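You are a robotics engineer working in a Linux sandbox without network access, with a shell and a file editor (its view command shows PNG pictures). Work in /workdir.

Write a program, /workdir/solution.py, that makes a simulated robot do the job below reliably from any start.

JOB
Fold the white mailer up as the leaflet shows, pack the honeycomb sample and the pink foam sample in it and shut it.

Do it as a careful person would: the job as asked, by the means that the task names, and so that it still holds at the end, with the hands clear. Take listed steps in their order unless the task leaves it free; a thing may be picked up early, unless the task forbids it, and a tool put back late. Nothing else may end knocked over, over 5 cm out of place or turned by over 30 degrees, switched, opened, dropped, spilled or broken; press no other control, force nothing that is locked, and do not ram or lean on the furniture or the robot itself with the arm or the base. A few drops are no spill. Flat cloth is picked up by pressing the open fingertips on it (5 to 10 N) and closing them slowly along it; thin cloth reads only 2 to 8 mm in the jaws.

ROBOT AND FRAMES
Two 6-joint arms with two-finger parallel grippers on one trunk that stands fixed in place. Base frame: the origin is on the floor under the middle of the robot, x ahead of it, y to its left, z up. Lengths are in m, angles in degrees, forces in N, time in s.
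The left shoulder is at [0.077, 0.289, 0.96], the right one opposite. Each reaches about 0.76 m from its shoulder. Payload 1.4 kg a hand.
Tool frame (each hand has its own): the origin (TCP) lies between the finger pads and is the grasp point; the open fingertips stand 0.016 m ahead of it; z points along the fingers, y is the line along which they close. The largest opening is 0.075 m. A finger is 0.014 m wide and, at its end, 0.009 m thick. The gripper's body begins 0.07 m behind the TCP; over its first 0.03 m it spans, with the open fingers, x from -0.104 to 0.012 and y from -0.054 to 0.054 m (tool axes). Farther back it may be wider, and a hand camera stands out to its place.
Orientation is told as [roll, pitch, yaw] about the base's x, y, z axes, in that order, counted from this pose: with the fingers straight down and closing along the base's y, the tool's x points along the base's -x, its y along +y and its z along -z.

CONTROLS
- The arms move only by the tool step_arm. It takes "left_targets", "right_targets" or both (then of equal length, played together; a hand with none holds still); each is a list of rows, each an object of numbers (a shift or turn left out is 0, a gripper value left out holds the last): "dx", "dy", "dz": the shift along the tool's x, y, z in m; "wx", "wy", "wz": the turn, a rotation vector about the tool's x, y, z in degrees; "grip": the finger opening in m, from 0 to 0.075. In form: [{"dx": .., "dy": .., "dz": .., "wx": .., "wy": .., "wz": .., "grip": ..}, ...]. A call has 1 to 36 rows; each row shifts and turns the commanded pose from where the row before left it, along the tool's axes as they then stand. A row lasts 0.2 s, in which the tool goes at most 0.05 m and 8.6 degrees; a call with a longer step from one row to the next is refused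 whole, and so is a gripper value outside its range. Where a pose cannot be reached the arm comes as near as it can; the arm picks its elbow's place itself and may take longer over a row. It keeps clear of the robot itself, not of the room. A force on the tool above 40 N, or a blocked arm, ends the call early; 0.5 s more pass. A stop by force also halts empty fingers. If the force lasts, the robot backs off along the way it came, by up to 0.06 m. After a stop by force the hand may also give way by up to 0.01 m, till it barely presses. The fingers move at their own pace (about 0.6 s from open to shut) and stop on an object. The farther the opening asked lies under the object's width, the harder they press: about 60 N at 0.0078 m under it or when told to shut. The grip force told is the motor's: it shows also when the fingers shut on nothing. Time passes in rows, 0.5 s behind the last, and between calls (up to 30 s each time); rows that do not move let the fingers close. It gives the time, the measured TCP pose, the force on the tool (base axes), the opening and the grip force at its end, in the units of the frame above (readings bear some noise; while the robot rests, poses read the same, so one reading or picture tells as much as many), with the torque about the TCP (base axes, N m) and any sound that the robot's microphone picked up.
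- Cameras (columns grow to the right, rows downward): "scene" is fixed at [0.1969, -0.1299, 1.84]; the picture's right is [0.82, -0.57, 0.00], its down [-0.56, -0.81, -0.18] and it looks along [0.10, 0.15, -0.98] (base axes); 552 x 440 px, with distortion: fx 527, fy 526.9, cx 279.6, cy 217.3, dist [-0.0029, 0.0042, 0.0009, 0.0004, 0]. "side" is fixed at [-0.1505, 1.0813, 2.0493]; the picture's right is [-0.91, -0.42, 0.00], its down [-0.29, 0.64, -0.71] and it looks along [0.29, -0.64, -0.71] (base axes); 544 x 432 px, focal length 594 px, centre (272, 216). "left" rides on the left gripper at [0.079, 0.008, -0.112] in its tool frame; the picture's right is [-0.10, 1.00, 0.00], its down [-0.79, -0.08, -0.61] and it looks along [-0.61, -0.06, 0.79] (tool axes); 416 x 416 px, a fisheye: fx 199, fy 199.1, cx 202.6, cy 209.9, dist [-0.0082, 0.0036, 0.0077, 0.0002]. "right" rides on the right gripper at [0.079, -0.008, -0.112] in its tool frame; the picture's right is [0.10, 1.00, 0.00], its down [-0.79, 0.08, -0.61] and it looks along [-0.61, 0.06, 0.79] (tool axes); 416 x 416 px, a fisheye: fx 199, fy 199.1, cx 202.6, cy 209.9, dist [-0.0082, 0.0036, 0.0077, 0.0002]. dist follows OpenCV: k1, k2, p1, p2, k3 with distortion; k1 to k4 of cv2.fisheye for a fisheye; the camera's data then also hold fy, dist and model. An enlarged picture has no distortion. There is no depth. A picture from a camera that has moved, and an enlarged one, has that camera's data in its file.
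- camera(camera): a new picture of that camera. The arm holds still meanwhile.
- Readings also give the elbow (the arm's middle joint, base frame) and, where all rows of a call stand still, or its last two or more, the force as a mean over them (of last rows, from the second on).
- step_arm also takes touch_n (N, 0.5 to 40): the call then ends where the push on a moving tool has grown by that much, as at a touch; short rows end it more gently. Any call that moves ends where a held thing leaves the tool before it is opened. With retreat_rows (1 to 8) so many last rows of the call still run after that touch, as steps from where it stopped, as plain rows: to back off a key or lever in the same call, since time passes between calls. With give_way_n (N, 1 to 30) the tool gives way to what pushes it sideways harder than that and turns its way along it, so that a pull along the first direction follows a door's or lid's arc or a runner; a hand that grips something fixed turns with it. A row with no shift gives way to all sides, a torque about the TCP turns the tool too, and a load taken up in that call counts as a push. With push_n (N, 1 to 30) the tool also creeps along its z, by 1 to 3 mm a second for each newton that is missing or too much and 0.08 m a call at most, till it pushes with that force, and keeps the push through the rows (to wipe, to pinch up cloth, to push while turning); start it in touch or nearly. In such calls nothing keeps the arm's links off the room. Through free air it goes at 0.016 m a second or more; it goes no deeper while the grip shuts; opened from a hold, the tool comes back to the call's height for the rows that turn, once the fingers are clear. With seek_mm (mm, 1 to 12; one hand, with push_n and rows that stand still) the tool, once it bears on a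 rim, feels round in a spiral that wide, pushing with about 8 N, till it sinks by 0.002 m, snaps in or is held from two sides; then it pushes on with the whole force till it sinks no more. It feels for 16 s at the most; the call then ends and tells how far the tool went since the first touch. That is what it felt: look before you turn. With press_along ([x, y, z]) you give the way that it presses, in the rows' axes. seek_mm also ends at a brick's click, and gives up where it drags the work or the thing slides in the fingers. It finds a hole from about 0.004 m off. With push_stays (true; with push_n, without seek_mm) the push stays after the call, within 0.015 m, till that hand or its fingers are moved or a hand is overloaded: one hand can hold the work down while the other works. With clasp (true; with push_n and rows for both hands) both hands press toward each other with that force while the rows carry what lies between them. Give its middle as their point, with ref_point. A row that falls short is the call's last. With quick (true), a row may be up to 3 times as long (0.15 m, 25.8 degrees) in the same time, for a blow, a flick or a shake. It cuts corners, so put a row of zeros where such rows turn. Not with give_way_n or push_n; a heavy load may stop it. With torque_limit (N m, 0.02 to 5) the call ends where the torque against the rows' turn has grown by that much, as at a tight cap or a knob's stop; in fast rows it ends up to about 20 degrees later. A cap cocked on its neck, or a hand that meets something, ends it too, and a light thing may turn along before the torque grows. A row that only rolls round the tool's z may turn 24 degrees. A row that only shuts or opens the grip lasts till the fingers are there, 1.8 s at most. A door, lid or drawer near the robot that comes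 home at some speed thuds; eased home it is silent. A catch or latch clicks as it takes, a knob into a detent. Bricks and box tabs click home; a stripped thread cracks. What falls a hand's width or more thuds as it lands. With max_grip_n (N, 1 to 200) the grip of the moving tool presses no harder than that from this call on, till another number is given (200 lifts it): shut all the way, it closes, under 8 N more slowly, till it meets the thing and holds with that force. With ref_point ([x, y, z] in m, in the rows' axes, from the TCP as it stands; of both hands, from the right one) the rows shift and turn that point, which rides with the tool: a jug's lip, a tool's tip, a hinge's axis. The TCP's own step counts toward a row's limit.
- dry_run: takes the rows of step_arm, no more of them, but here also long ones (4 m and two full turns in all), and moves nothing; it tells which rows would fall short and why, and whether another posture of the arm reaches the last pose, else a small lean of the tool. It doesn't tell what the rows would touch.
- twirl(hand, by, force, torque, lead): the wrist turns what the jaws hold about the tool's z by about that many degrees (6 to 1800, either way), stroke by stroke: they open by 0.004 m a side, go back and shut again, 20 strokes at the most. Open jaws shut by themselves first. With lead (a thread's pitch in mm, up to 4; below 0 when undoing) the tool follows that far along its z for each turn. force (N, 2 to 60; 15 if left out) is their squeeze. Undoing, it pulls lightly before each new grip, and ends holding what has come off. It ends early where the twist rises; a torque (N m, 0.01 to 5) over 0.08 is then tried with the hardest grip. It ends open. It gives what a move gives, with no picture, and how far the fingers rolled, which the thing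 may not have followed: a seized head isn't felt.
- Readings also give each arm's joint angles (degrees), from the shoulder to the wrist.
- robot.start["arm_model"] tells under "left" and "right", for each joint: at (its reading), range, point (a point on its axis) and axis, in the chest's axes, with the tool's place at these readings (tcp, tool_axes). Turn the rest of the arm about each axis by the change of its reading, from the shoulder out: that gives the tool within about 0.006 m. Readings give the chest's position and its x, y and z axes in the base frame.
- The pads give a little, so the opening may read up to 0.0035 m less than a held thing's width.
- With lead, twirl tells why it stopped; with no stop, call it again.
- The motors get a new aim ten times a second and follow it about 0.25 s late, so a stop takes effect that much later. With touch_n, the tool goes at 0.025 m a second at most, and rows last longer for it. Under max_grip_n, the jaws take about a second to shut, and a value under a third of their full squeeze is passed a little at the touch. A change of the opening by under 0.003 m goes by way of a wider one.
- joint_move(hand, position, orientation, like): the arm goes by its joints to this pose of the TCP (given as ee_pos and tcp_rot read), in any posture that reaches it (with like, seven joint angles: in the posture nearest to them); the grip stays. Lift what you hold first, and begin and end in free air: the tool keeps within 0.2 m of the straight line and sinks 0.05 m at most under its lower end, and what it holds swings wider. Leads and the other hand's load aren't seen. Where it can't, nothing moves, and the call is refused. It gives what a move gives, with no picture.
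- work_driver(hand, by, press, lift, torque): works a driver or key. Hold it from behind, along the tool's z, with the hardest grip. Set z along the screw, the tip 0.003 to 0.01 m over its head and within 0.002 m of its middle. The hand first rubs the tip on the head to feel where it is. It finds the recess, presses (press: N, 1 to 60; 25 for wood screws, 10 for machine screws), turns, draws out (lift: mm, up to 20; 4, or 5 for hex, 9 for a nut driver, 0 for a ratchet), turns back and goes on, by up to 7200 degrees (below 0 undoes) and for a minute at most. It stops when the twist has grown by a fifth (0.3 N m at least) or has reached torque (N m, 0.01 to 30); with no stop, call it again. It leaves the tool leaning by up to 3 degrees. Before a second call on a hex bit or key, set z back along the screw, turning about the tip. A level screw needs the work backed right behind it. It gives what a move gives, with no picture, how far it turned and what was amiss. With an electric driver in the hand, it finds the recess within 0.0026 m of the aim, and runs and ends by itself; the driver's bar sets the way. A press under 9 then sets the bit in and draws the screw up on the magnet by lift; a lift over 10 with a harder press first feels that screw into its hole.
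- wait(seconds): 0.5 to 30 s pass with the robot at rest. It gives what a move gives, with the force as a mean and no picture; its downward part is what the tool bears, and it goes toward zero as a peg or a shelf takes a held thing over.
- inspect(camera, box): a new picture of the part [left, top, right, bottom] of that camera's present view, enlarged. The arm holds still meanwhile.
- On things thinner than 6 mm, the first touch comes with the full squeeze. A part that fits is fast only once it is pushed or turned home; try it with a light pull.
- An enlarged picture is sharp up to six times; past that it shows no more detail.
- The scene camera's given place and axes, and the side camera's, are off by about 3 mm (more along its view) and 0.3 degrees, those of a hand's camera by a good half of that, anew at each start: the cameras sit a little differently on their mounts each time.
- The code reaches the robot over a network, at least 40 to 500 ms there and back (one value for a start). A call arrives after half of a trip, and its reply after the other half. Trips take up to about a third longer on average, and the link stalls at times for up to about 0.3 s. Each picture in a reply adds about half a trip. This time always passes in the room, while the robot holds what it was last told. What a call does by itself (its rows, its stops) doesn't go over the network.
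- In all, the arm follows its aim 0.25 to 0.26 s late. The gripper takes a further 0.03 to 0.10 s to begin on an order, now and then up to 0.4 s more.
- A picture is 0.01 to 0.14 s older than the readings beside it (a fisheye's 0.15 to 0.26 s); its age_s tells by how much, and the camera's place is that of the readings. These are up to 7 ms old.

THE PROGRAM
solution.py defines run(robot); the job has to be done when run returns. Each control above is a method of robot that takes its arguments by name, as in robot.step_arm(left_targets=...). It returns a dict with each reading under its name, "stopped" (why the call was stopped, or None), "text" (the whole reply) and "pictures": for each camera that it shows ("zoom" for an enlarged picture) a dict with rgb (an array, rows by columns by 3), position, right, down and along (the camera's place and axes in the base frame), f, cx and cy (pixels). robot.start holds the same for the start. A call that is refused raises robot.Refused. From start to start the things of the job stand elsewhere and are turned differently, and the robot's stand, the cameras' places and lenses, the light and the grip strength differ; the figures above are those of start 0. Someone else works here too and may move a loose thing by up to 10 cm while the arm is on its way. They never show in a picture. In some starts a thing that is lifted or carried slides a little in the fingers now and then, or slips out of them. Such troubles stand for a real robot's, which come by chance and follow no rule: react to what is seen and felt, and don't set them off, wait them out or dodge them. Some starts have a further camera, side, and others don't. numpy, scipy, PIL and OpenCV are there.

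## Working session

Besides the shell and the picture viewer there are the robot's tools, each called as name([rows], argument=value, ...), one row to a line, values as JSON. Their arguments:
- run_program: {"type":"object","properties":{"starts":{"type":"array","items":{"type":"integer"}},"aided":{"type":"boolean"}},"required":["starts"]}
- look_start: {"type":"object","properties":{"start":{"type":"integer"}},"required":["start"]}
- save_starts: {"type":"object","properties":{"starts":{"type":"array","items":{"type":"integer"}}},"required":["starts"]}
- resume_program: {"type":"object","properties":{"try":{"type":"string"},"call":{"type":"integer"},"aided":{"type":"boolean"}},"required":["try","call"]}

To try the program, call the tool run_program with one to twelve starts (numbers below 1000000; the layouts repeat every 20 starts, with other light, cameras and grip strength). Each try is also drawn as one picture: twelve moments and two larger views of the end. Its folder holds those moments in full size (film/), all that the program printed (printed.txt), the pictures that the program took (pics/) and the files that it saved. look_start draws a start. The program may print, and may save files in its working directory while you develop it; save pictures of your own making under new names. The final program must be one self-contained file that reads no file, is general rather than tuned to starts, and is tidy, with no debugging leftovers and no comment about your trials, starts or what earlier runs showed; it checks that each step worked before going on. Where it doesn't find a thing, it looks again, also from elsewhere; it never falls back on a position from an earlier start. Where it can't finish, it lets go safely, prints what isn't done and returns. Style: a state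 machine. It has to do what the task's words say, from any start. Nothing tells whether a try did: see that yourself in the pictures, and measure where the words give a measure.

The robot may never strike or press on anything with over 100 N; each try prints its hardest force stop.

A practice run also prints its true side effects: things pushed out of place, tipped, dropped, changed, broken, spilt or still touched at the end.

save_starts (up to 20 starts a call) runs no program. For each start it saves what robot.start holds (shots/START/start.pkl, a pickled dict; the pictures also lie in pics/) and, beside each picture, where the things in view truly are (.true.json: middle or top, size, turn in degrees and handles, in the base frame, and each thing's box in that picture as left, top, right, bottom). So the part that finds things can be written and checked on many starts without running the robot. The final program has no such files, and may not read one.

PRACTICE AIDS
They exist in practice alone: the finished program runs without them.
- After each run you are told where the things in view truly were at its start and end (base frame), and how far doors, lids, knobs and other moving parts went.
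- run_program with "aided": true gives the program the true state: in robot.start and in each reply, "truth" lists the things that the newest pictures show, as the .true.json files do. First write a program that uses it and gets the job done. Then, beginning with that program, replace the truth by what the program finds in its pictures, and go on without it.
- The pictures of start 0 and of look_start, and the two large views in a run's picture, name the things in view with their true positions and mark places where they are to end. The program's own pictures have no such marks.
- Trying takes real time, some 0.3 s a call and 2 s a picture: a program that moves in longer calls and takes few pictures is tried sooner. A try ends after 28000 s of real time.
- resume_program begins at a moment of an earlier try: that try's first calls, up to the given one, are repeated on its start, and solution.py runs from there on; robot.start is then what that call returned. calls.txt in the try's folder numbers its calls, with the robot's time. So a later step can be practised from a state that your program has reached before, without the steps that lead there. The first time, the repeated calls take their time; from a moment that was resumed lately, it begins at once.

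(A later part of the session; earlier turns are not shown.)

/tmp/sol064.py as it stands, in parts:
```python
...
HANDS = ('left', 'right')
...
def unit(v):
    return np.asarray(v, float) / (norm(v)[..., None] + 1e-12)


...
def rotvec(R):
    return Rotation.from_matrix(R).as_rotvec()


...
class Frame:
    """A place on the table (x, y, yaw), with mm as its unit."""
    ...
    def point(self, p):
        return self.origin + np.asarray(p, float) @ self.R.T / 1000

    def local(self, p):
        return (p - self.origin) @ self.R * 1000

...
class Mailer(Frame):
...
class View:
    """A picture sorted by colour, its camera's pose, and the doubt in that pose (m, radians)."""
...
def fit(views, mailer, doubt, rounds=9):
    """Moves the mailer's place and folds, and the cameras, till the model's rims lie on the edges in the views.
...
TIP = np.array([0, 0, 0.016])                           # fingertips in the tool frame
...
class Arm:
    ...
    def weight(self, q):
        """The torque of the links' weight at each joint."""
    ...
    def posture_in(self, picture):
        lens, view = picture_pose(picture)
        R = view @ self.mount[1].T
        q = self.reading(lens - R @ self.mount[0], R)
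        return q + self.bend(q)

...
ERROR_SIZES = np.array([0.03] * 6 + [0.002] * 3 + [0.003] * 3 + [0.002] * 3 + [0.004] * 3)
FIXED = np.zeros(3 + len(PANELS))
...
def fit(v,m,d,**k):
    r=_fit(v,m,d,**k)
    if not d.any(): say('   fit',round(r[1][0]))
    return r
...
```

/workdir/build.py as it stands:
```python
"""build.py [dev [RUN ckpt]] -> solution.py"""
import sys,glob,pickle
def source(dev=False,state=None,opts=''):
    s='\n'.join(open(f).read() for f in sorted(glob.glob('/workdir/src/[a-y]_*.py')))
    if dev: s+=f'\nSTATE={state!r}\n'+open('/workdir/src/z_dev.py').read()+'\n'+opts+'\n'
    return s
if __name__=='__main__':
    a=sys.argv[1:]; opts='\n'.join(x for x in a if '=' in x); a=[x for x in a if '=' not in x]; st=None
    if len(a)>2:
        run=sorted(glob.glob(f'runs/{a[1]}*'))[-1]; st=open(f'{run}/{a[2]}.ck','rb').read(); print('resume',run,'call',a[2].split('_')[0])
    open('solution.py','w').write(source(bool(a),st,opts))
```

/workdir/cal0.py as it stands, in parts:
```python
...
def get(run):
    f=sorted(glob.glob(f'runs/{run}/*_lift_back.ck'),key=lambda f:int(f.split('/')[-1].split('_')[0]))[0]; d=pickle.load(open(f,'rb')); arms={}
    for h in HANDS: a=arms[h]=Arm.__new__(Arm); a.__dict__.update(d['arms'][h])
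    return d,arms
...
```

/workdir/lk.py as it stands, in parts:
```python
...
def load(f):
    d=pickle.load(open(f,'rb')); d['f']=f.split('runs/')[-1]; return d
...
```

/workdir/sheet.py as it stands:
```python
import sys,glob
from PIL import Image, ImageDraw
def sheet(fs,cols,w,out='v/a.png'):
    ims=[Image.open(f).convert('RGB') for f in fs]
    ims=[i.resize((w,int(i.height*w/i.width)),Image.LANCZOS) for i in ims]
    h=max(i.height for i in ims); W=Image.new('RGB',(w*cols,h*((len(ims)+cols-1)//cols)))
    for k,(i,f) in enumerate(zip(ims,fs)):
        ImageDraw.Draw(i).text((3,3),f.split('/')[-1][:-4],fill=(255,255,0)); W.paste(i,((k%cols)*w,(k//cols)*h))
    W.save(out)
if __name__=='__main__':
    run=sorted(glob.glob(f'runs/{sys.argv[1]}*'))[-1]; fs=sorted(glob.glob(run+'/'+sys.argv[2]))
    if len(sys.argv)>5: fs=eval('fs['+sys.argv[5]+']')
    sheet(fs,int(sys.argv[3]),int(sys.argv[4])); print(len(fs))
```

```bash
cd /workdir && cat cal0.py cal2.py lib_t.py | cut -c1-260; ls runs/066_start11/pics | tr '\n' ' '
```

```text
import build,pickle,sys,glob
exec(build.source())
np.set_printoptions(precision=1,suppress=True,linewidth=200)
def get(run):
    f=sorted(glob.glob(f'runs/{run}/*_lift_back.ck'),key=lambda f:int(f.split('/')[-1].split('_')[0]))[0]; d=pickle.load(open(f,'rb')); arms={}
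    for h in HANDS: a=arms[h]=Arm.__new__(Arm); a.__dict__.update(d['arms'][h])
    return d,arms
if __name__=='__main__':
  for run in sys.argv[1:]:
    d,arms=get(run); R=d['eyes']['rounds']
    for h,a in arms.items(): print(h,np.degrees(a.errors[:6]),a.errors[6:9]*1e3,np.degrees(a.errors[9:12]),a.errors[12:15]*1e3,np.degrees(a.errors[15:]))
    pl=Frame(d['box'][0])
    for h,post,lens,axes in R[-1][1]:
        p,Rr=arms[h].lens(post,arms[h].errors); tw=rotvec(pl.R@axes@Rr.T); lever=Rr@arms[h].mount[1].T@(TIP-arms[h].mount[0])
        print(h[0],np.degrees(post).round(),(pl.point(lens)-p+np.cross(tw,lever))*1e3,np.degrees(tw).round(2).tolist())
from cal0 import *
def refit(run,sizes,use=(0,1),loss='soft_l1',show=False):
    d,arms=get(run); rounds=[d['eyes']['rounds'][i] for i in use]
    def unpack(x):
        e=x[:36].reshape(2,18)*sizes; e[:,16]+=.02*x[36]
        return dict(zip(HANDS,e)),[Frame(p+s*[.01,.01,1]) for (p,_),s in zip(rounds,x[37:].reshape(-1,3))]
    def misses(x):
        E,P=unpack(x); rows=[x]
        for place,(_,seen) in zip(P,rounds):
            for h,post,lens,axes in seen:
                p,R=arms[h].lens(post,E[h]); tw=rotvec(place.R@axes@R.T); lever=R@arms[h].mount[1].T@(TIP-arms[h].mount[0])
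                rows+=[(place.point(lens)-p+np.cross(tw,lever))/.0005,tw/.002]
        return np.concatenate(rows)
    r=least_squares(misses,np.zeros(37+3*len(rounds)),loss=loss,f_scale=2,ftol=1e-6); E,P=unpack(r.x)
    F=r.fun[len(r.x):].reshape(-1,6)*([.5]*3+[.115]*3)
    print(run,use,np.sqrt((F**2).mean(0)).round(2).tolist(),r.x[36:])
    for h,e in E.items(): print('  ',h,np.degrees(e[:6]),e[6:9]*1e3,np.degrees(e[9:12]),e[12:15]*1e3,np.degrees(e[15:]))
    if show: print(F.round(1))
    return E,P,arms,d
if __name__=='__main__':
    S=ERROR_SIZES.copy(); W=S.copy(); W[:6]=.1
    refit('064_start11',S); refit('064_start11',W,show=True); refit('064_start11',W,(1,))
import pickle,glob,json,sys,numpy as np,cv2
import build
exec(build.source(),globals())
np.set_printoptions(precision=1,suppress=True,linewidth=200)
def arms_of(ck):
    d=pickle.load(open(glob.glob('/workdir/runs/'+ck+'.ck')[0],'rb')); A={}
    for h in HANDS: a=A[h]=Arm.__new__(Arm); a.__dict__.update(d['arms'][h])
    return A,d
102_zoom.json 102_zoom.png 107_left.json 107_left.png 108_right.json 108_right.png 109_zoom.json 109_zoom.png 112_left.json 112_left.png 114_left.json 114_left.png 116_left.json 116_left.png 118_left.json 118_left.png 121_left.json 121_left.png 125_left.json 125_left.png 126_zoom.json 126_zoom.png 132_left.json 132_left.png 133_zoom.json 133_zoom.png 
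```

```bash
cd /workdir && python sheet.py 066 'pics/1[123][1-9]_*.png' 5 380; cat > cal3.py <<'E'
from cal0 import *
import json
def pic(f):
    p=json.load(open(f[:-4]+'.json')); p['rgb']=cv2.imread(f)[...,::-1].copy(); return p
print(json.load(open('runs/066_start11/pics/112_left.json')))
E
python cal3.py; python cal2.py | grep -v "^ \[\|^\[\["
```

```text
9
{'position': [0.3476, 0.3201, 0.9304], 'right': [0.0141, 0.9999, 0.0043], 'down': [0.876, -0.0144, 0.482], 'along': [0.4821, -0.0031, -0.8762], 'f': 199.0, 'cx': 202.6, 'cy': 209.9, 'fy': 199.1, 'dist': [-0.0082, 0.0036, 0.0077, 0.0002], 'model': 'fisheye', 'age_s': 0.167}
064_start11 (0, 1) [0.94, 0.54, 1.01, 0.12, 0.22, 0.16] [-0.7  2.5 -0.8 -2.5  0.3 -0.2 -0.8]
   left [ 2.4 -0.7  1.  -8.7 -0.4  3.9] [0.9 0.5 0.2] [-0.3  0.  -0. ] [-2.5  4.   2.3] [-0.4 -0.9 -0. ]
   right [-2.7  0.4 -0.5 -0.6 -0.6 -1.1] [-1.   0.5 -0.4] [-0. -0. -0.] [ 1.4 -3.2 -0.4] [ 0.1 -0.7 -0. ]
064_start11 (0, 1) [0.95, 0.54, 1.01, 0.12, 0.22, 0.16] [-0.7  2.5 -0.8 -2.6  0.4 -0.2 -0.9]
   left [ 2.5 -0.7  1.  -8.7 -0.4  3.9] [0.9 0.6 0.1] [-0.3  0.  -0. ] [-1.9  4.1  2.4] [-0.4 -0.9 -0. ]
   right [-2.8  0.4 -0.5 -0.6 -0.6 -1.1] [-1.   0.5 -0.4] [-0. -0. -0.] [ 1.  -3.2 -0.4] [ 0.1 -0.7 -0. ]
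064_start11 (1,) [0.98, 0.64, 0.6, 0.08, 0.12, 0.16] [-0.8  0.5 -0.4 -1.2]
   left [ 2.8 -0.6  0.9 -8.7 -0.4  3.9] [1.1 0.4 0. ] [-0.3  0.1 -0. ] [-0.7  3.7  2.2] [-0.3 -1.1 -0. ]
   right [-3.1  0.3 -0.2 -0.7 -0.7 -1. ] [-0.8  0.4 -0.5] [ 0. -0. -0.] [ 0.5 -3.3 -0.5] [ 0.  -0.8 -0. ]
```

View /workdir/v/a.png

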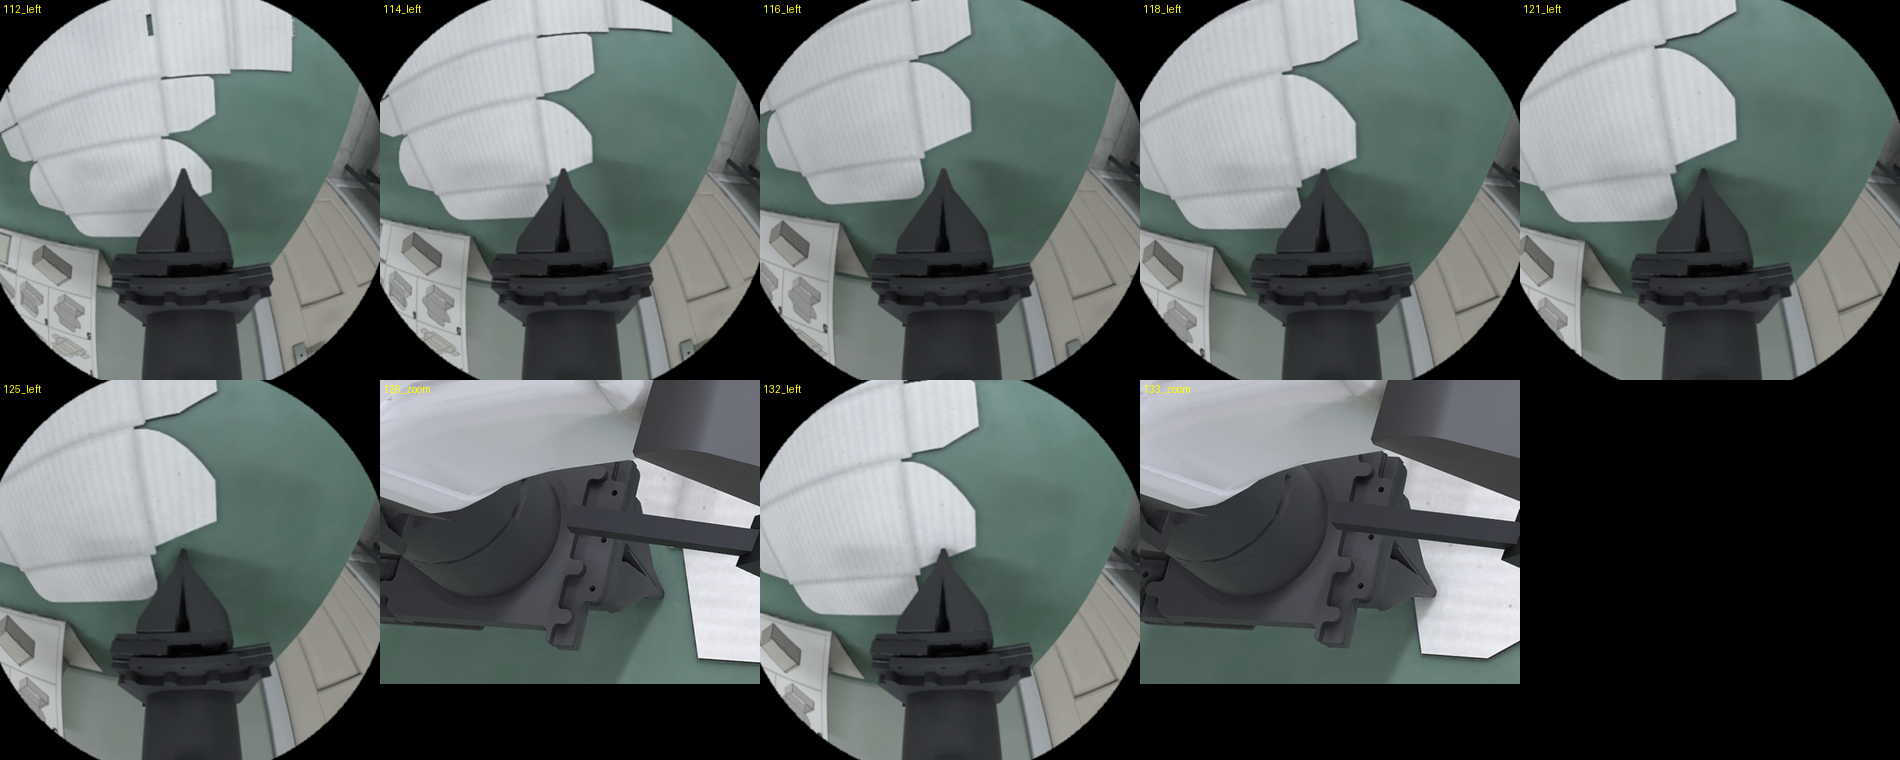

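```bash
cd /workdir && cat > cal3.py <<'E'
from cal0 import *
import json,copy as cp
def pic(f):
    p=json.load(open(f[:-4]+'.json')); p['rgb']=cv2.imread(f)[...,::-1].copy(); return p
def far11():
    d,arms=get('064_start11'); a=arms['left']; box=Mailer(*d['box']); out=[]
    a.heading=np.zeros(6)
    for n in (112,114,116,118,121):
        p=pic(f'runs/066_start11/pics/{n}_left.png'); post=a.posture_in(p); v=View(p,*a.lens(post,a.errors),(.008,.03)); fit([v],box,FIXED,rounds=11)
        out.append(('left',post,box.local(v.lens),box.R.T@v.axes))
    return out
def lens2(a,post,e,x,kinds):
    q=post.copy(); b=cp.copy(a); i=0
    if 'gain' in kinds: q=q+x[i:i+6]*.01*(post-np.radians([0,40,90,50,90,0])); i+=6
    if 'flex' in kinds: q=q+x[i:i+6]*np.radians([0,.05,.1,.3,.3,0])*a.weight(post); i+=6
    if 'len' in kinds:
        P=a.points.copy(); t=a.tcp[0].copy()
        for k,(j0,j1) in enumerate(((1,2),(2,3))):
            s=unit(a.points[j1]-a.points[j0])*x[i+k]*.003; P[j1:]+=s; t+=s
        b.points=P; b.tcp=(t,a.tcp[1]); i+=2
    if 'sin' in kinds: q=q+x[i:i+6]*.01*np.sin(post)+x[i+6:i+12]*.01*np.cos(post); i+=12
    return b.lens(q,e)
N=dict(gain=6,flex=6,len=2,sin=12)
def refit(run,kinds,extra=[],use=(0,1),test=[]):
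    d,arms=get(run); rounds=[(p,list(s)) for p,s in (d['eyes']['rounds'][i] for i in use)]; rounds[-1][1].extend(extra); n=sum(N[k] for k in kinds)
    def unpack(x):
        e=x[:36].reshape(2,18)*ERROR_SIZES; e[:,16]+=.02*x[36]
        return dict(zip(HANDS,e)),[Frame(p+s*[.01,.01,1]) for (p,_),s in zip(rounds,x[37+2*n:].reshape(-1,3))],dict(zip(HANDS,x[37:37+2*n].reshape(2,n)))
    def res(place,seen,E,X):
        rows=[]
        for h,post,lens,axes in seen:
            p,R=lens2(arms[h],post,E[h],X[h],kinds); tw=rotvec(place.R@axes@R.T); lever=R@arms[h].mount[1].T@(TIP-arms[h].mount[0])
            rows+=[(place.point(lens)-p+np.cross(tw,lever))/.0005,tw/.002]
        return rows
    def misses(x):
        E,P,X=unpack(x); rows=[x]
        for place,(_,seen) in zip(P,rounds): rows+=res(place,seen,E,X)
        return np.concatenate(rows)
    r=least_squares(misses,np.zeros(37+2*n+3*len(rounds)),loss='soft_l1',f_scale=2,ftol=1e-4); E,P,X=unpack(r.x)
    F=r.fun[len(r.x):].reshape(-1,6)*([.5]*3+[.115]*3)
    print(run,kinds,len(extra),'cost %.0f'%r.cost,np.sqrt((F**2).mean(0)).round(2).tolist(),X['left'],X['right'])
    if test: print('      far',(np.concatenate(res(P[-1],test,E,X)).reshape(-1,6)[:,:3]*.5).round(1).tolist())
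if __name__=='__main__':
    far=far11()
    for kinds in ((),('len',),('gain',),('flex',),('sin',)):
        refit('064_start11',kinds,test=far); refit('064_start11',kinds,far[2:4],test=far)
E
OMP_NUM_THREADS=1 python cal3.py
```

```text
064_start11 () 0 cost 165 [0.94, 0.54, 1.01, 0.12, 0.22, 0.16] [] []
      far [[-0.6, -2.4, 1.6], [-1.9, -4.6, 1.3], [-4.7, -5.3, 2.7], [-6.2, -5.1, 1.5], [-6.5, -5.5, 4.7]]
064_start11 () 2 cost 261 [1.63, 1.34, 1.1, 0.12, 0.23, 0.24] [] []
      far [[-0.0, -1.7, 1.0], [-1.2, -3.9, 0.4], [-3.8, -4.5, 1.6], [-5.6, -4.3, 0.5], [-5.8, -4.7, 3.6]]
064_start11 ('len',) 0 cost 159 [0.78, 0.62, 1.04, 0.12, 0.22, 0.15] [-1.3 -0.6] [-0.2  0.1]
      far [[1.0, -2.7, 1.0], [0.4, -4.8, 0.4], [-1.5, -5.3, 1.4], [-3.2, -5.2, -0.0], [-3.0, -5.6, 2.8]]
064_start11 ('len',) 2 cost 224 [0.83, 1.42, 1.05, 0.11, 0.23, 0.24] [-1.9 -1. ] [-0.2  0.1]
      far [[1.8, -2.2, 0.7], [1.7, -4.2, 0.1], [0.2, -4.6, 1.0], [-1.6, -4.5, -0.6], [-1.2, -4.8, 2.1]]
064_start11 ('gain',) 0 cost 137 [0.86, 0.58, 0.86, 0.11, 0.18, 0.1] [-0.1 -1.8 -0.9  0.4  0.5 -0. ] [ 0.6 -0.6 -0.4 -0.2  0.4  0.2]
      far [[-0.1, -1.9, 0.7], [-1.3, -4.0, -0.3], [-4.3, -4.5, -0.1], [-6.1, -4.3, -1.6], [-6.8, -4.6, 0.7]]
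064_start11 ('gain',) 2 cost 218 [1.28, 1.24, 0.89, 0.11, 0.21, 0.22] [-0.2 -1.9 -1.3  0.2  0.3 -0. ] [ 0.6 -0.6 -0.4 -0.2  0.4  0.2]
      far [[1.1, -1.5, 0.9], [0.3, -3.5, 0.1], [-2.4, -3.9, 0.6], [-4.3, -3.7, -1.1], [-4.8, -4.0, 1.3]]
064_start11 ('flex',) 0 cost 160 [0.95, 0.55, 0.96, 0.12, 0.2, 0.16] [-0.  -0.5  0.9 -0.8 -1.5 -0. ] [-0.  -0.3  0.2  0.  -0.3  0. ]
      far [[-0.7, -2.2, 1.7], [-2.0, -4.5, 1.3], [-5.0, -5.1, 2.5], [-6.4, -4.9, 1.3], [-6.8, -5.3, 4.4]]
064_start11 ('flex',) 2 cost 253 [1.71, 1.26, 0.98, 0.12, 0.2, 0.24] [-0.  -1.1  1.7 -0.9 -1.6  0. ] [-0.  -0.3  0.1  0.1 -0.3  0. ]
      far [[-0.0, -1.4, 1.1], [-1.3, -3.6, 0.5], [-4.2, -4.2, 1.4], [-5.8, -3.9, 0.2], [-6.1, -4.2, 3.2]]
064_start11 ('sin',) 0 cost 132 [0.77, 0.58, 0.86, 0.11, 0.18, 0.1] [-0.1 -1.6  1.1  0.4  0.7 -0.  -0.3  0.4  0.3 -0.2 -0.3 -0.1] [-1.  -0.2 -0.3 -0.3 -0.4  0.2 -1.5  0.9  0.6 -0.2 -0.5 -0.1]
      far [[-0.5, -2.3, 0.6], [-2.3, -4.5, -0.6], [-6.3, -5.1, -0.8], [-7.8, -4.8, -1.9], [-9.1, -5.3, 0.3]]
064_start11 ('sin',) 2 cost 195 [1.03, 0.67, 0.88, 0.1, 0.23, 0.15] [-0.3 -3.2 -1.2  1.1  0.6 -0.4  2.7  0.7  2.  -0.1  0.1 -0.7] [-0.9 -0.2 -0.2 -0.4 -0.3  0.2 -1.5  0.9  0.6 -0.3 -0.4 -0.1]
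      far [[1.2, 0.3, 0.7], [0.9, -1.4, 0.2], [-1.1, -1.4, 1.4], [-2.8, -1.1, -0.6], [-2.8, -1.2, 2.6]]
```

```bash
cd /workdir && grep -h "^cal" runs/064_*/log.txt | cut -c1-40 | awk 'NR%2==1' | tr '\n' ';'; cat > /tmp/a.py <<'E'
from cal0 import *
for r in sorted(glob.glob('runs/064_*')):
    d,arms=get(r[5:]); a,b=d['D']['gauge']; print(r,(b-a)*[1e3,1e3,1],a*[1e3,1e3,1])
import pickle
for n in (11,0,9):
    s=pickle.load(open(f'shots/{n}/start.pkl','rb')); print(n,s['chest position'],s['chest axes'],{k:(v['f'],v['cx'],v.get('dist')) for k,v in s['pictures'].items()}); print(s['arm_model']['left']['point'],s['arm_model']['left']['at'])
E
PYTHONPATH=. python /tmp/a.py
```

```text
cal True 8 [-14.1   1.2   1.4] 2s [-1.1 ;cal True 8 [ 7.8 13.   0.5] 2s [-0.1  0.;cal True 8 [24.9 -6.2 -2.4] 3s [ 2.2 -1.;cal True 8 [8.6 6.3 1.1] 2s [-1.1  1.   ;cal True 8 [6.6 8.3 1.8] 3s [-1.7  0.5 -;cal True 8 [-12.7  -7.   -0.8] 3s [ 0.4 ;cal True 8 [  0.  -11.9  -1.3] 2s [ 1.8 ;cal True 8 [-8.4  2.6 -1.3] 2s [ 2.1  0.;cal True 8 [-2.6 -8.5 -0.9] 3s [ 0.1  0.;cal True 8 [10.2 10.2  0. ] 3s [ 0.   0.;cal True 8 [4.4 1.4 0. ] 4s [-0.7  0.4 -;cal True 8 [0.7 5.5 1.1] 3s [-1.7  0.3  ;Traceback (most recent call last):
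  File "/tmp/a.py", line 1, in <module>
    from cal0 import *
  File "/workdir/cal0.py", line 2, in <module>
    exec(build.source())
    ~~~~^^^^^^^^^^^^^^^^
  File "<string>", line 12, in <module>
ModuleNotFoundError: No module named 'cv2'
```

```bash
cd /workdir && PYTHONPATH=.:$PYTHONPATH python /tmp/a.py
```

```text
runs/064_start0 [-5.7  6.7  1.2] [321.3 175.4 -82. ]
runs/064_start1 [0.3 5.8 0.5] [351.  174.9 -81.2]
runs/064_start11 [ 25.2 -12.6  -2.5] [294.6 193.4 -82.1]
runs/064_start12 [2.3 0.1 0.4] [351.7 180.6 -83.7]
runs/064_start13 [ 4.1 10.   1.6] [300.  172.  -80.5]
runs/064_start19 [-7.2 -3.7 -1.1] [359.3 183.  -80.7]
runs/064_start2 [ 6.3 -6.3 -1.5] [347.  179.  -78.7]
runs/064_start3 [-5.3 -4.  -1.9] [329.1 184.6 -79.5]
runs/064_start4 [-0.9 -5.6 -0.7] [355.1 185.9 -80.8]
runs/064_start6 [7.8 3.  0.3] [344.  181.4 -81.9]
runs/064_start8 [ 6.9 -0.8 -0.3] [348.6 184.4 -80.3]
runs/064_start9 [-6.1  6.   1.1] [306.9 171.6 -82. ]
11 [0.0002, 0.0001, 0.9599] [[1.0, 0.0, 0.0], [0.0, 1.0, 0.0], [0.0, 0.0, 1.0]] {'scene': (434.8, 279.6, array([-0.,  0.,  0.,  0.,  0.])), 'right': (199.0, 202.6, array([-0.,  0.,  0.,  0.])), 'left': (199.0, 202.6, array([-0.,  0.,  0.,  0.])), 'side': (593.5, 272.0, None)}
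[[0.06, 0.3, -0.0409], [0.0768, 0.2892, 0.0], [0.0768, 0.2892, 0.0], [0.1498, 0.2424, 0.2494], [0.3618, 0.1067, 0.2332], [0.3949, 0.0856, 0.1591], [0.3614, 0.1067, 0.124]] [32.63, 19.17, 0.0, 88.25, 72.77, 89.48, 32.08]
0 [-0.0, -0.0, 0.9599] [[1.0, 0.0004, 0.0], [-0.0004, 1.0, 0.0], [0.0, 0.0, 1.0]] {'scene': (527.0, 279.6, array([-0.,  0.,  0.,  0.,  0.])), 'right': (199.0, 202.6, array([-0.,  0.,  0.,  0.])), 'left': (199.0, 202.6, array([-0.,  0.,  0.,  0.])), 'side': (593.5, 272.0, None)}
[[0.06, 0.3, -0.0409], [0.0769, 0.2893, 0.0], [0.0769, 0.2893, 0.0], [0.1428, 0.2479, 0.2523], [0.3562, 0.1136, 0.2591], [0.3898, 0.0925, 0.1852], [0.3561, 0.1132, 0.1498]] [32.17, 17.15, 0.0, 85.05, 77.73, 89.31, 31.48]
9 [0.0001, -0.0002, 0.96] [[1.0, 0.0004, 0.0], [-0.0004, 1.0, 0.0], [0.0, 0.0, 1.0]] {'scene': (306.0, 279.6, array([-0.,  0.,  0.,  0.,  0.])), 'right': (199.0, 202.6, array([-0.,  0.,  0.,  0.])), 'left': (199.0, 202.6, array([-0.,  0.,  0.,  0.])), 'side': (593.5, 272.0, None)}
[[0.06, 0.3, -0.0409], [0.08, 0.2996, 0.0], [0.08, 0.2996, 0.0], [0.1658, 0.298, 0.2497], [0.4173, 0.2935, 0.2306], [0.4568, 0.2928, 0.1566], [0.4172, 0.2935, 0.1213]] [1.04, 18.98, 0.0, 89.11, 71.95, 90.0, 0.8]
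```

```bash
cd /workdir && cat > cal4.py <<'E'
from cal3 import *
def refit2(run,sig,use=(1,),test=[],show=False,prior=.03):
    d,arms=get(run); a,b=d['D']['gauge']; rounds=[(a,d['eyes']['rounds'][1][1])]; S=ERROR_SIZES.copy(); S[:6]=prior
    def unpack(x):
        e=x[:36].reshape(2,18)*S; e[:,16]+=.02*x[36]
        return dict(zip(HANDS,e)),Frame(a+x[37:]*[sig,sig,sig*100])
    def res(place,seen,E):
        rows=[]
        for h,post,lens,axes in seen:
            p,R=arms[h].lens(post,E[h]); tw=rotvec(place.R@axes@R.T); lever=R@arms[h].mount[1].T@(TIP-arms[h].mount[0])
            rows+=[(place.point(lens)-p+np.cross(tw,lever))/.0005,tw/.002]
        return rows
    def misses(x):
        E,P=unpack(x); return np.concatenate([x]+res(P,rounds[0][1],E))
    r=least_squares(misses,np.zeros(40),loss='soft_l1',f_scale=2,ftol=1e-6); E,P=unpack(r.x)
    F=r.fun[len(r.x):].reshape(-1,6)*([.5]*3+[.115]*3)
    print(run,sig,'cost %.0f'%r.cost,np.sqrt((F**2).mean(0)).round(2).tolist(),(P.pose-a)*[1e3,1e3,1])
    for h,e in E.items(): print('  ',h,np.degrees(e[:6]),e[6:9]*1e3,np.degrees(e[9:12]),e[12:15]*1e3,np.degrees(e[15:]))
    if show: print(F.round(1))
    if test: print('      far',(np.concatenate(res(P,test,E)).reshape(-1,6)[:,:3]*.5).round(1).tolist())
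if __name__=='__main__':
    far=far11()
    refit2('064_start11',.01,test=far); refit2('064_start11',.0003,test=far,show=True)
    for s in (0,13,3): refit2(f'064_start{s}',.01); refit2(f'064_start{s}',.0003)
E
OMP_NUM_THREADS=1 python cal4.py
```

```text
064_start11 0.01 cost 91 [0.98, 0.63, 0.61, 0.08, 0.12, 0.16] [ 25.6 -13.3  -2.6]
   left [ 2.5 -0.6  0.9 -8.7 -0.4  3.9] [1.1 0.3 0. ] [-0.3  0.1 -0. ] [-2.1  4.   2.1] [-0.3 -1.1 -0. ]
   right [-2.8  0.3 -0.3 -0.7 -0.7 -1. ] [-0.9  0.4 -0.5] [ 0. -0. -0.] [ 1.3 -3.  -0.5] [ 0.  -0.8 -0. ]
      far [[-0.5, -2.2, 0.8], [-1.8, -4.4, 0.4], [-4.6, -5.0, 1.6], [-6.2, -4.9, 0.5], [-6.5, -5.3, 3.6]]
064_start11 0.0003 cost 112 [1.01, 0.6, 0.59, 0.08, 0.12, 0.16] [ 0.1 -0.1  0. ]
   left [-0.  -0.6  1.  -8.7 -0.4  3.9] [ 1.1  0.3 -0.1] [-0.3  0.1 -0. ] [-32.7   5.3   2.1] [-0.2 -1.1 -0. ]
   right [-0.2  0.2 -0.2 -0.7 -0.7 -1. ] [-0.8  0.4 -0.5] [ 0. -0. -0.] [-1.7 -1.  -0.4] [ 0.1 -0.8 -0. ]
[[ 0.4 -0.   0.2  0.1 -0.   0. ]
 [ 0.1  0.5  0.1 -0.1 -0.1  0.1]
 [ 1.6 -0.5 -0.4  0.  -0.1  0.1]
 [-2.3  0.1 -1.1  0.1  0.2 -0. ]
 [ 0.3 -1.1  0.9 -0.1 -0.1 -0.3]
 [-0.3  0.9  0.6 -0.1  0.2 -0. ]
 [-1.1 -0.3 -0.3  0.1  0.1  0. ]
 [ 0.1  0.5  0.1 -0.  -0.2 -0.2]
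 [-0.  -0.4 -0.8  0.1 -0.1  0. ]
 [-1.2  0.1  1.2 -0.2 -0.  -0.2]
 [ 0.5  0.6 -0.3  0.   0.1  0.1]
 [-1.7  0.5  0.2 -0.  -0.1  0.3]
 [ 0.3  0.2 -0.8  0.   0.   0.1]
 [ 0.6 -1.1  0.5 -0.   0.  -0.1]
 [-0.6  0.4  0.2  0.   0.  -0. ]
 [ 1.3 -0.8 -0.   0.1  0.1 -0.2]]
      far [[-0.5, -2.2, 0.8], [-1.7, -4.5, 0.3], [-4.5, -5.2, 1.6], [-6.1, -5.1, 0.4], [-6.4, -5.6, 3.6]]
064_start0 0.01 cost 42 [0.6, 0.53, 0.36, 0.06, 0.05, 0.11] [-5.8  6.1  1.1]
   left [-0.9  0.1 -0.2  2.4  0.9 -0.2] [ 3.7  0.4 -4.3] [-0.1 -0.  -0. ] [ 0.9 -0.3 -4.7] [ 0.1 -1.   0. ]
   right [ 1.1  0.4 -0.1 -0.9  0.3  1.2] [1.6 0.4 0.5] [ 0.1 -0.3  0. ] [-0.7  0.1 -0.5] [ 0.1 -0.8  0. ]
064_start0 0.0003 cost 49 [0.6, 0.55, 0.35, 0.06, 0.05, 0.11] [-0.  0.  0.]
   left [ 0.2  0.2 -0.2  2.4  0.9 -0.2] [ 3.7  0.4 -4.1] [-0.1 -0.  -0. ] [ 9.  -1.4 -4.7] [ 0.1 -1.  -0. ]
   right [ 0.   0.4 -0.  -1.   0.3  1.2] [1.6 0.3 0.4] [ 0.1 -0.3  0. ] [-4.  -0.7 -0.5] [ 0.  -0.8  0. ]
064_start13 0.01 cost 46 [0.57, 0.48, 0.37, 0.06, 0.05, 0.12] [4.4 9.8 1.6]
   left [-1.5  0.6 -0.7  0.6  0.5 -0.9] [ 0.5  3.  -2.2] [-0.1 -0.1 -0. ] [ 0.9  1.6 -3.7] [-0.  -1.2  0. ]
   right [ 1.9  0.6 -0.1 -4.5  0.7  1.8] [ 1.8  0.6 -5.8] [-0.1 -0.1  0. ] [-1.1 -2.1  1. ] [ 0.3 -1.   0. ]
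064_start13 0.0003 cost 59 [0.58, 0.49, 0.35, 0.06, 0.05, 0.12] [0.1 0.1 0. ]
   left [ 0.   0.6 -0.7  0.6  0.5 -0.9] [ 0.6  3.  -2.2] [-0.1 -0.1 -0. ] [-0.  -1.4 -3.7] [-0.1 -1.2 -0. ]
   right [ 0.4  0.5  0.  -4.6  0.7  1.8] [ 1.8  0.6 -5.9] [-0.1 -0.1  0. ] [-18.1  -4.8   1.1] [ 0.3 -1.   0. ]
064_start3 0.01 cost 51 [0.63, 0.53, 0.47, 0.07, 0.09, 0.11] [-5.5 -4.7 -2. ]
   left [ 2.5  0.5 -0.2  0.3  2.3 -3.8] [-0.6  2.  -0.6] [-0.2 -0.1 -0. ] [-1.   0.2 -1.3] [-0.1 -1.1 -0. ]
   right [-1.9  0.7  0.3  4.3  0.1  2.7] [ 1.   0.5 -1.6] [-0.  -0.2  0. ] [ 1.2  0.  -1.4] [-0.1 -1.  -0. ]
064_start3 0.0003 cost 70 [0.64, 0.51, 0.49, 0.07, 0.09, 0.11] [-0.1  0.1 -0. ]
   left [ 0.6  0.5 -0.2  0.3  2.3 -3.8] [-0.6  2.  -0.5] [-0.2 -0.1 -0. ] [ 0.4 -4.  -1.2] [-0.1 -1.1 -0. ]
   right [0.  0.7 0.3 4.3 0.1 2.7] [ 1.   0.5 -1.6] [-0.  -0.2  0. ] [22.9 -3.7 -1.5] [-0.1 -1.  -0. ]
```

```bash
cd /workdir && cat > cal5.py <<'E'
from cal3 import *
def refit3(run,links,test=[],show=False,foot=.002):
    d,arms=get(run); a,b=d['D']['gauge']; seen=d['eyes']['rounds'][1][1]; S=ERROR_SIZES.copy(); S[:6]=.05; S[12:15]=foot; n=3*len(links)
    def unpack(x):
        e=x[:36].reshape(2,18)*S; e[:,16]+=.02*x[36]; B={}
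        for h,s in zip(HANDS,x[40:].reshape(2,len(links),3)*.02):
            m=B[h]=cp.copy(arms[h]); P=m.points.copy(); t=m.tcp[0].copy()
            for j,sh in zip(links,s): P[j:]+=sh; t+=sh
            m.points=P; m.tcp=(t,m.tcp[1])
        return dict(zip(HANDS,e)),Frame(a+x[37:40]*[.001,.001,.1]),B
    def res(place,seen,E,B):
        rows=[]
        for h,post,lens,axes in seen:
            p,R=B[h].lens(post,E[h]); tw=rotvec(place.R@axes@R.T); lever=R@arms[h].mount[1].T@(TIP-arms[h].mount[0])
            rows+=[(place.point(lens)-p+np.cross(tw,lever))/.0005,tw/.002]
        return rows
    def misses(x):
        E,P,B=unpack(x); return np.concatenate([x]+res(P,seen,E,B))
    r=least_squares(misses,np.zeros(40+2*n),ftol=1e-5); E,P,B=unpack(r.x)
    F=r.fun[len(r.x):].reshape(-1,6)*([.5]*3+[.115]*3)
    print(run,links,foot,'cost %.0f'%r.cost,np.sqrt((F**2).mean(0)).round(2).tolist(),(r.x[40:]*20).round(0))
    if show:
        for h,e in E.items(): print('  ',h,np.degrees(e[:6]),e[6:9]*1e3,np.degrees(e[9:12]),e[12:15]*1e3,np.degrees(e[15:]))
    if test: print('      far',(np.concatenate(res(P,test,E,B)).reshape(-1,6)[:,:3]*.5).round(1).tolist())
if __name__=='__main__':
    far=far11()
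    for run in ('064_start11','064_start3'):
        t=far if '11' in run else []
        refit3(run,(),t,True,.02)
        for l in (1,2,3,4,5): refit3(run,(l,),t)
        for l in (1,2,3): refit3(run,(l,),t,foot=.02)
E
OMP_NUM_THREADS=1 python cal5.py
```

```text
064_start11 () 0.02 cost 92 [0.94, 0.64, 0.6, 0.08, 0.12, 0.16] []
   left [-0.  -0.5  0.9 -8.7 -0.4  3.9] [1.1 0.4 0.5] [-0.3  0.1 -0. ] [-33.4   5.4   2.8] [-0.3 -1.1 -0. ]
   right [-0.3  0.3 -0.3 -0.7 -0.7 -1. ] [-0.9  0.6 -0.4] [ 0.  -0.1 -0. ] [-2.  -1.2 -0.4] [ 0.1 -0.8 -0. ]
      far [[-0.2, -2.4, 1.1], [-1.3, -4.6, 0.7], [-4.1, -5.4, 2.0], [-5.6, -5.3, 0.9], [-5.9, -5.7, 4.0]]
064_start11 (1,) 0.002 cost 181 [0.92, 0.61, 0.56, 0.07, 0.12, 0.15] [-3.  5. -1.  4.  2.  1.]
      far [[-0.2, -1.9, 0.5], [-0.8, -4.0, -0.1], [-2.7, -4.5, 1.2], [-4.8, -4.7, 0.1], [-4.6, -5.1, 3.2]]
064_start11 (2,) 0.002 cost 196 [0.97, 0.58, 0.65, 0.07, 0.12, 0.16] [-3.  3. -0.  1.  0. -1.]
      far [[-0.3, -2.3, 0.1], [-1.4, -4.5, -0.6], [-4.0, -5.2, 0.4], [-5.7, -5.1, -0.8], [-5.9, -5.5, 2.1]]
064_start11 (3,) 0.002 cost 178 [0.85, 0.63, 0.66, 0.07, 0.12, 0.16] [ -4.   6. -15.   2.   1.  -1.]
      far [[-0.1, -1.6, 0.7], [-0.7, -3.7, 0.8], [-2.9, -4.3, 2.9], [-5.0, -4.3, 1.1], [-4.9, -4.6, 4.8]]
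064_start11 (4,) 0.002 cost 192 [0.9, 0.64, 0.63, 0.08, 0.12, 0.15] [-0.  1. -2.  1.  1. -0.]
      far [[-1.0, -2.0, 0.4], [-2.3, -4.2, -0.1], [-5.2, -4.9, 1.1], [-6.7, -4.8, -0.1], [-7.1, -5.3, 3.1]]
064_start11 (5,) 0.002 cost 196 [0.97, 0.63, 0.59, 0.08, 0.11, 0.16] [ 1.  1.  1.  2. -0.  0.]
      far [[-0.9, -2.2, 0.2], [-2.2, -4.4, -0.3], [-5.3, -5.2, 0.9], [-6.8, -5.1, -0.3], [-7.3, -5.6, 2.8]]
064_start11 (1,) 0.02 cost 79 [0.85, 0.63, 0.47, 0.07, 0.12, 0.15] [-1.  3.  1.  4.  2.  0.]
      far [[0.1, -2.2, 0.8], [-0.7, -4.3, 0.4], [-2.8, -4.9, 1.6], [-4.8, -5.0, 0.5], [-4.6, -5.4, 3.6]]
064_start11 (2,) 0.02 cost 87 [0.87, 0.66, 0.58, 0.07, 0.12, 0.16] [-2.  2. -0.  1.  1. -1.]
      far [[0.2, -2.4, 0.7], [-0.9, -4.6, 0.2], [-3.4, -5.3, 1.2], [-5.0, -5.3, 0.1], [-5.1, -5.7, 3.1]]
064_start11 (3,) 0.02 cost 79 [0.78, 0.63, 0.62, 0.07, 0.12, 0.16] [ -2.   4. -16.   3.   2.  -1.]
      far [[0.1, -2.0, 0.9], [-0.7, -4.1, 0.7], [-2.9, -4.7, 2.4], [-4.9, -4.7, 0.9], [-4.8, -5.1, 4.3]]
064_start3 () 0.02 cost 50 [0.62, 0.52, 0.48, 0.07, 0.09, 0.11] []
   left [ 0.6  0.5 -0.2  0.4  2.3 -3.8] [-0.6  2.  -0.6] [-0.2 -0.1 -0. ] [ 0.5 -4.3 -1.5] [-0.1 -1.1 -0. ]
   right [0.1 0.7 0.3 4.3 0.1 2.7] [ 1.   0.5 -1.6] [-0.  -0.2  0. ] [23.3 -4.2 -1.6] [-0.1 -1.  -0. ]
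064_start3 (1,) 0.002 cost 73 [0.49, 0.54, 0.2, 0.07, 0.1, 0.09] [ 0. -1. -1.  7.  3. -0.]
064_start3 (2,) 0.002 cost 92 [0.65, 0.44, 0.6, 0.07, 0.09, 0.11] [ 1. -1. -0.  2. -1.  1.]
064_start3 (3,) 0.002 cost 89 [0.63, 0.49, 0.55, 0.07, 0.09, 0.11] [-0. -1.  1.  2. -1.  8.]
064_start3 (4,) 0.002 cost 87 [0.63, 0.48, 0.47, 0.07, 0.09, 0.1] [ 0. -1. -0.  3. -1. -0.]
064_start3 (5,) 0.002 cost 89 [0.6, 0.47, 0.48, 0.07, 0.1, 0.11] [ 1. -0.  1.  2.  0.  1.]
064_start3 (1,) 0.02 cost 35 [0.44, 0.49, 0.2, 0.07, 0.09, 0.09] [ 0. -1. -0.  6.  4. -0.]
064_start3 (2,) 0.02 cost 48 [0.58, 0.51, 0.51, 0.07, 0.09, 0.11] [ 1. -1.  0.  1.  0.  1.]
064_start3 (3,) 0.02 cost 47 [0.54, 0.53, 0.48, 0.08, 0.08, 0.11] [-0. -1.  1.  1.  1.  7.]
```

```bash
cd /workdir && cat > /tmp/a.py <<'E'
from cal0 import *
import json
S=np.array([0.008,0.015,0.015,0.06,0.05,0.06]+[0.003]*3+[0.003]*3+[0.015,0.006,0.004]+[0.004]*3)
for r in sorted(glob.glob('runs/064_*')):
    d,arms=get(r[5:]); a,b=d['D']['gauge']; rounds=d['eyes']['rounds']; rounds=[rounds[0],(a+[.003,-.003,.3],rounds[1][1])]
    def unpack(x):
        e=x[:36].reshape(2,18)*S; e[:,16]+=.02*x[36]
        return dict(zip(HANDS,e)),[Frame(p+s*[.01,.01,1]) for (p,_),s in zip(rounds,x[37:].reshape(-1,3))]
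    def misses(x):
        E,P=unpack(x); rows=[x]
        for place,(_,seen) in zip(P,rounds):
            for h,post,lens,axes in seen:
                p,R=arms[h].lens(post,E[h]); tw=rotvec(place.R@axes@R.T); lever=R@arms[h].mount[1].T@(TIP-arms[h].mount[0])
                rows+=[(place.point(lens)-p+np.cross(tw,lever))/.0005,tw/.002]
        return np.concatenate(rows)
    res=least_squares(misses,np.zeros(43),loss='soft_l1',f_scale=2,ftol=1e-4); E,P=unpack(res.x)
    F=res.fun[43:].reshape(-1,6)*([.5]*3+[.115]*3)
    print(r[5:],res.nfev,(P[1].pose-a)*[1e3,1e3,1],np.sqrt((F**2).mean(0)).round(2).tolist(),np.percentile(np.abs(res.fun[43:]),90).round(1),*[(e[6:9]*1e3,e[12:15]*1e3) for e in E.values()])
E
OMP_NUM_THREADS=1 PYTHONPATH=.:$PYTHONPATH python /tmp/a.py | sed 's/array//g'
```

```text
064_start0 12 [3.6 1.7 0.1] [0.55, 0.49, 0.37, 0.07, 0.07, 0.12] 1.4 (([ 3.7,  0.5, -4.5]), ([12.8, -0.3, -4.7])) (([1.6, 0.3, 0.4]), ([-0.3,  0.1, -1. ]))
064_start1 14 [-0.8  1.7  0.1] [0.53, 0.51, 0.48, 0.09, 0.06, 0.13] 1.7 (([ 0.8,  0.5, -1.8]), ([ 0. , -1.5, -1.7])) (([-0.8, -0.7, -0.8]), ([-5. , -3.1,  0.4]))
064_start11 14 [ 3.9 -2.2  0.1] [0.95, 0.53, 1.01, 0.12, 0.22, 0.16] 2.8 (([0.9, 0.6, 0.3]), ([-29.3,   2.9,   2.7])) (([-1. ,  0.5, -0.4]), ([ 2.2, -3.9, -0.4]))
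064_start12 15 [ 0.1 -3.4 -0.3] [0.53, 0.39, 0.47, 0.08, 0.05, 0.1] 1.3 (([-1.5,  0.6, -0.9]), ([-0.3,  1.6, -3.4])) (([-1. ,  0.4,  0.9]), ([-8.7, -1.8,  0. ]))
064_start13 12 [ 2.5  2.  -0.1] [0.59, 0.46, 0.51, 0.08, 0.11, 0.11] 1.6 (([ 0.5,  3.1, -2.5]), ([ 2.9,  0.6, -3.7])) (([ 1.9,  0.5, -5.4]), ([-16.9,  -2.6,   2.1]))
064_start19 12 [-0.1  0.6 -0.2] [0.56, 0.48, 0.38, 0.08, 0.2, 0.13] 1.6 (([-1.6,  1.1, -0.4]), ([ 4.8,  1.3, -2.7])) (([ 1.6,  1.4, -3.7]), ([15.2, -0.6, -1.9]))
064_start2 16 [ 2.4  0.9 -0. ] [0.54, 0.35, 0.42, 0.09, 0.11, 0.13] 1.7 (([-2.3,  0.1,  2. ]), ([-8.5, -1.1,  0.4])) (([-0.4, -0.9, -0.8]), ([10.1,  0.9, -2.1]))
064_start3 14 [-2.   2.7  0.1] [0.59, 0.56, 0.57, 0.07, 0.13, 0.12] 1.8 (([-0.6,  2. , -0.5]), ([-1.4, -2. , -1.4])) (([ 1. ,  0.5, -1.6]), ([21.4, -2.2, -1.9]))
064_start4 12 [ 0.4 -1.9 -0.1] [0.59, 0.46, 0.5, 0.09, 0.1, 0.13] 1.7 (([ 0.5,  0.7, -4.2]), ([-0.7, -0.4, -1.5])) (([-0.4,  0.4, -0.6]), ([ 7.6,  1.9, -0.3]))
064_start6 14 [2.6 1.3 0.4] [0.58, 0.49, 0.46, 0.07, 0.08, 0.1] 1.6 (([-0.7,  2.1,  0.3]), ([-5.5, -0.8, -1.9])) (([-0.8,  1.1, -1.1]), ([-5. , -3.2,  1.2]))
064_start8 15 [ 3.7 -0.6 -0.2] [0.58, 0.53, 0.36, 0.06, 0.06, 0.1] 1.3 (([ 2.9, -0.6, -5.7]), ([-3.7,  2.7, -1.8])) (([-2.1,  1.2, -1.2]), ([-1.6, -3.7, -1.5]))
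064_start9 12 [-2.3 -0.2 -0.3] [0.45, 0.5, 0.31, 0.04, 0.06, 0.09] 1.3 (([ 1.3, -0.1, -3. ]), ([ 7.7,  2.3, -3. ])) (([ 0.9,  0.5, -2.4]), ([-8.8, -3.1, -1.3]))
```

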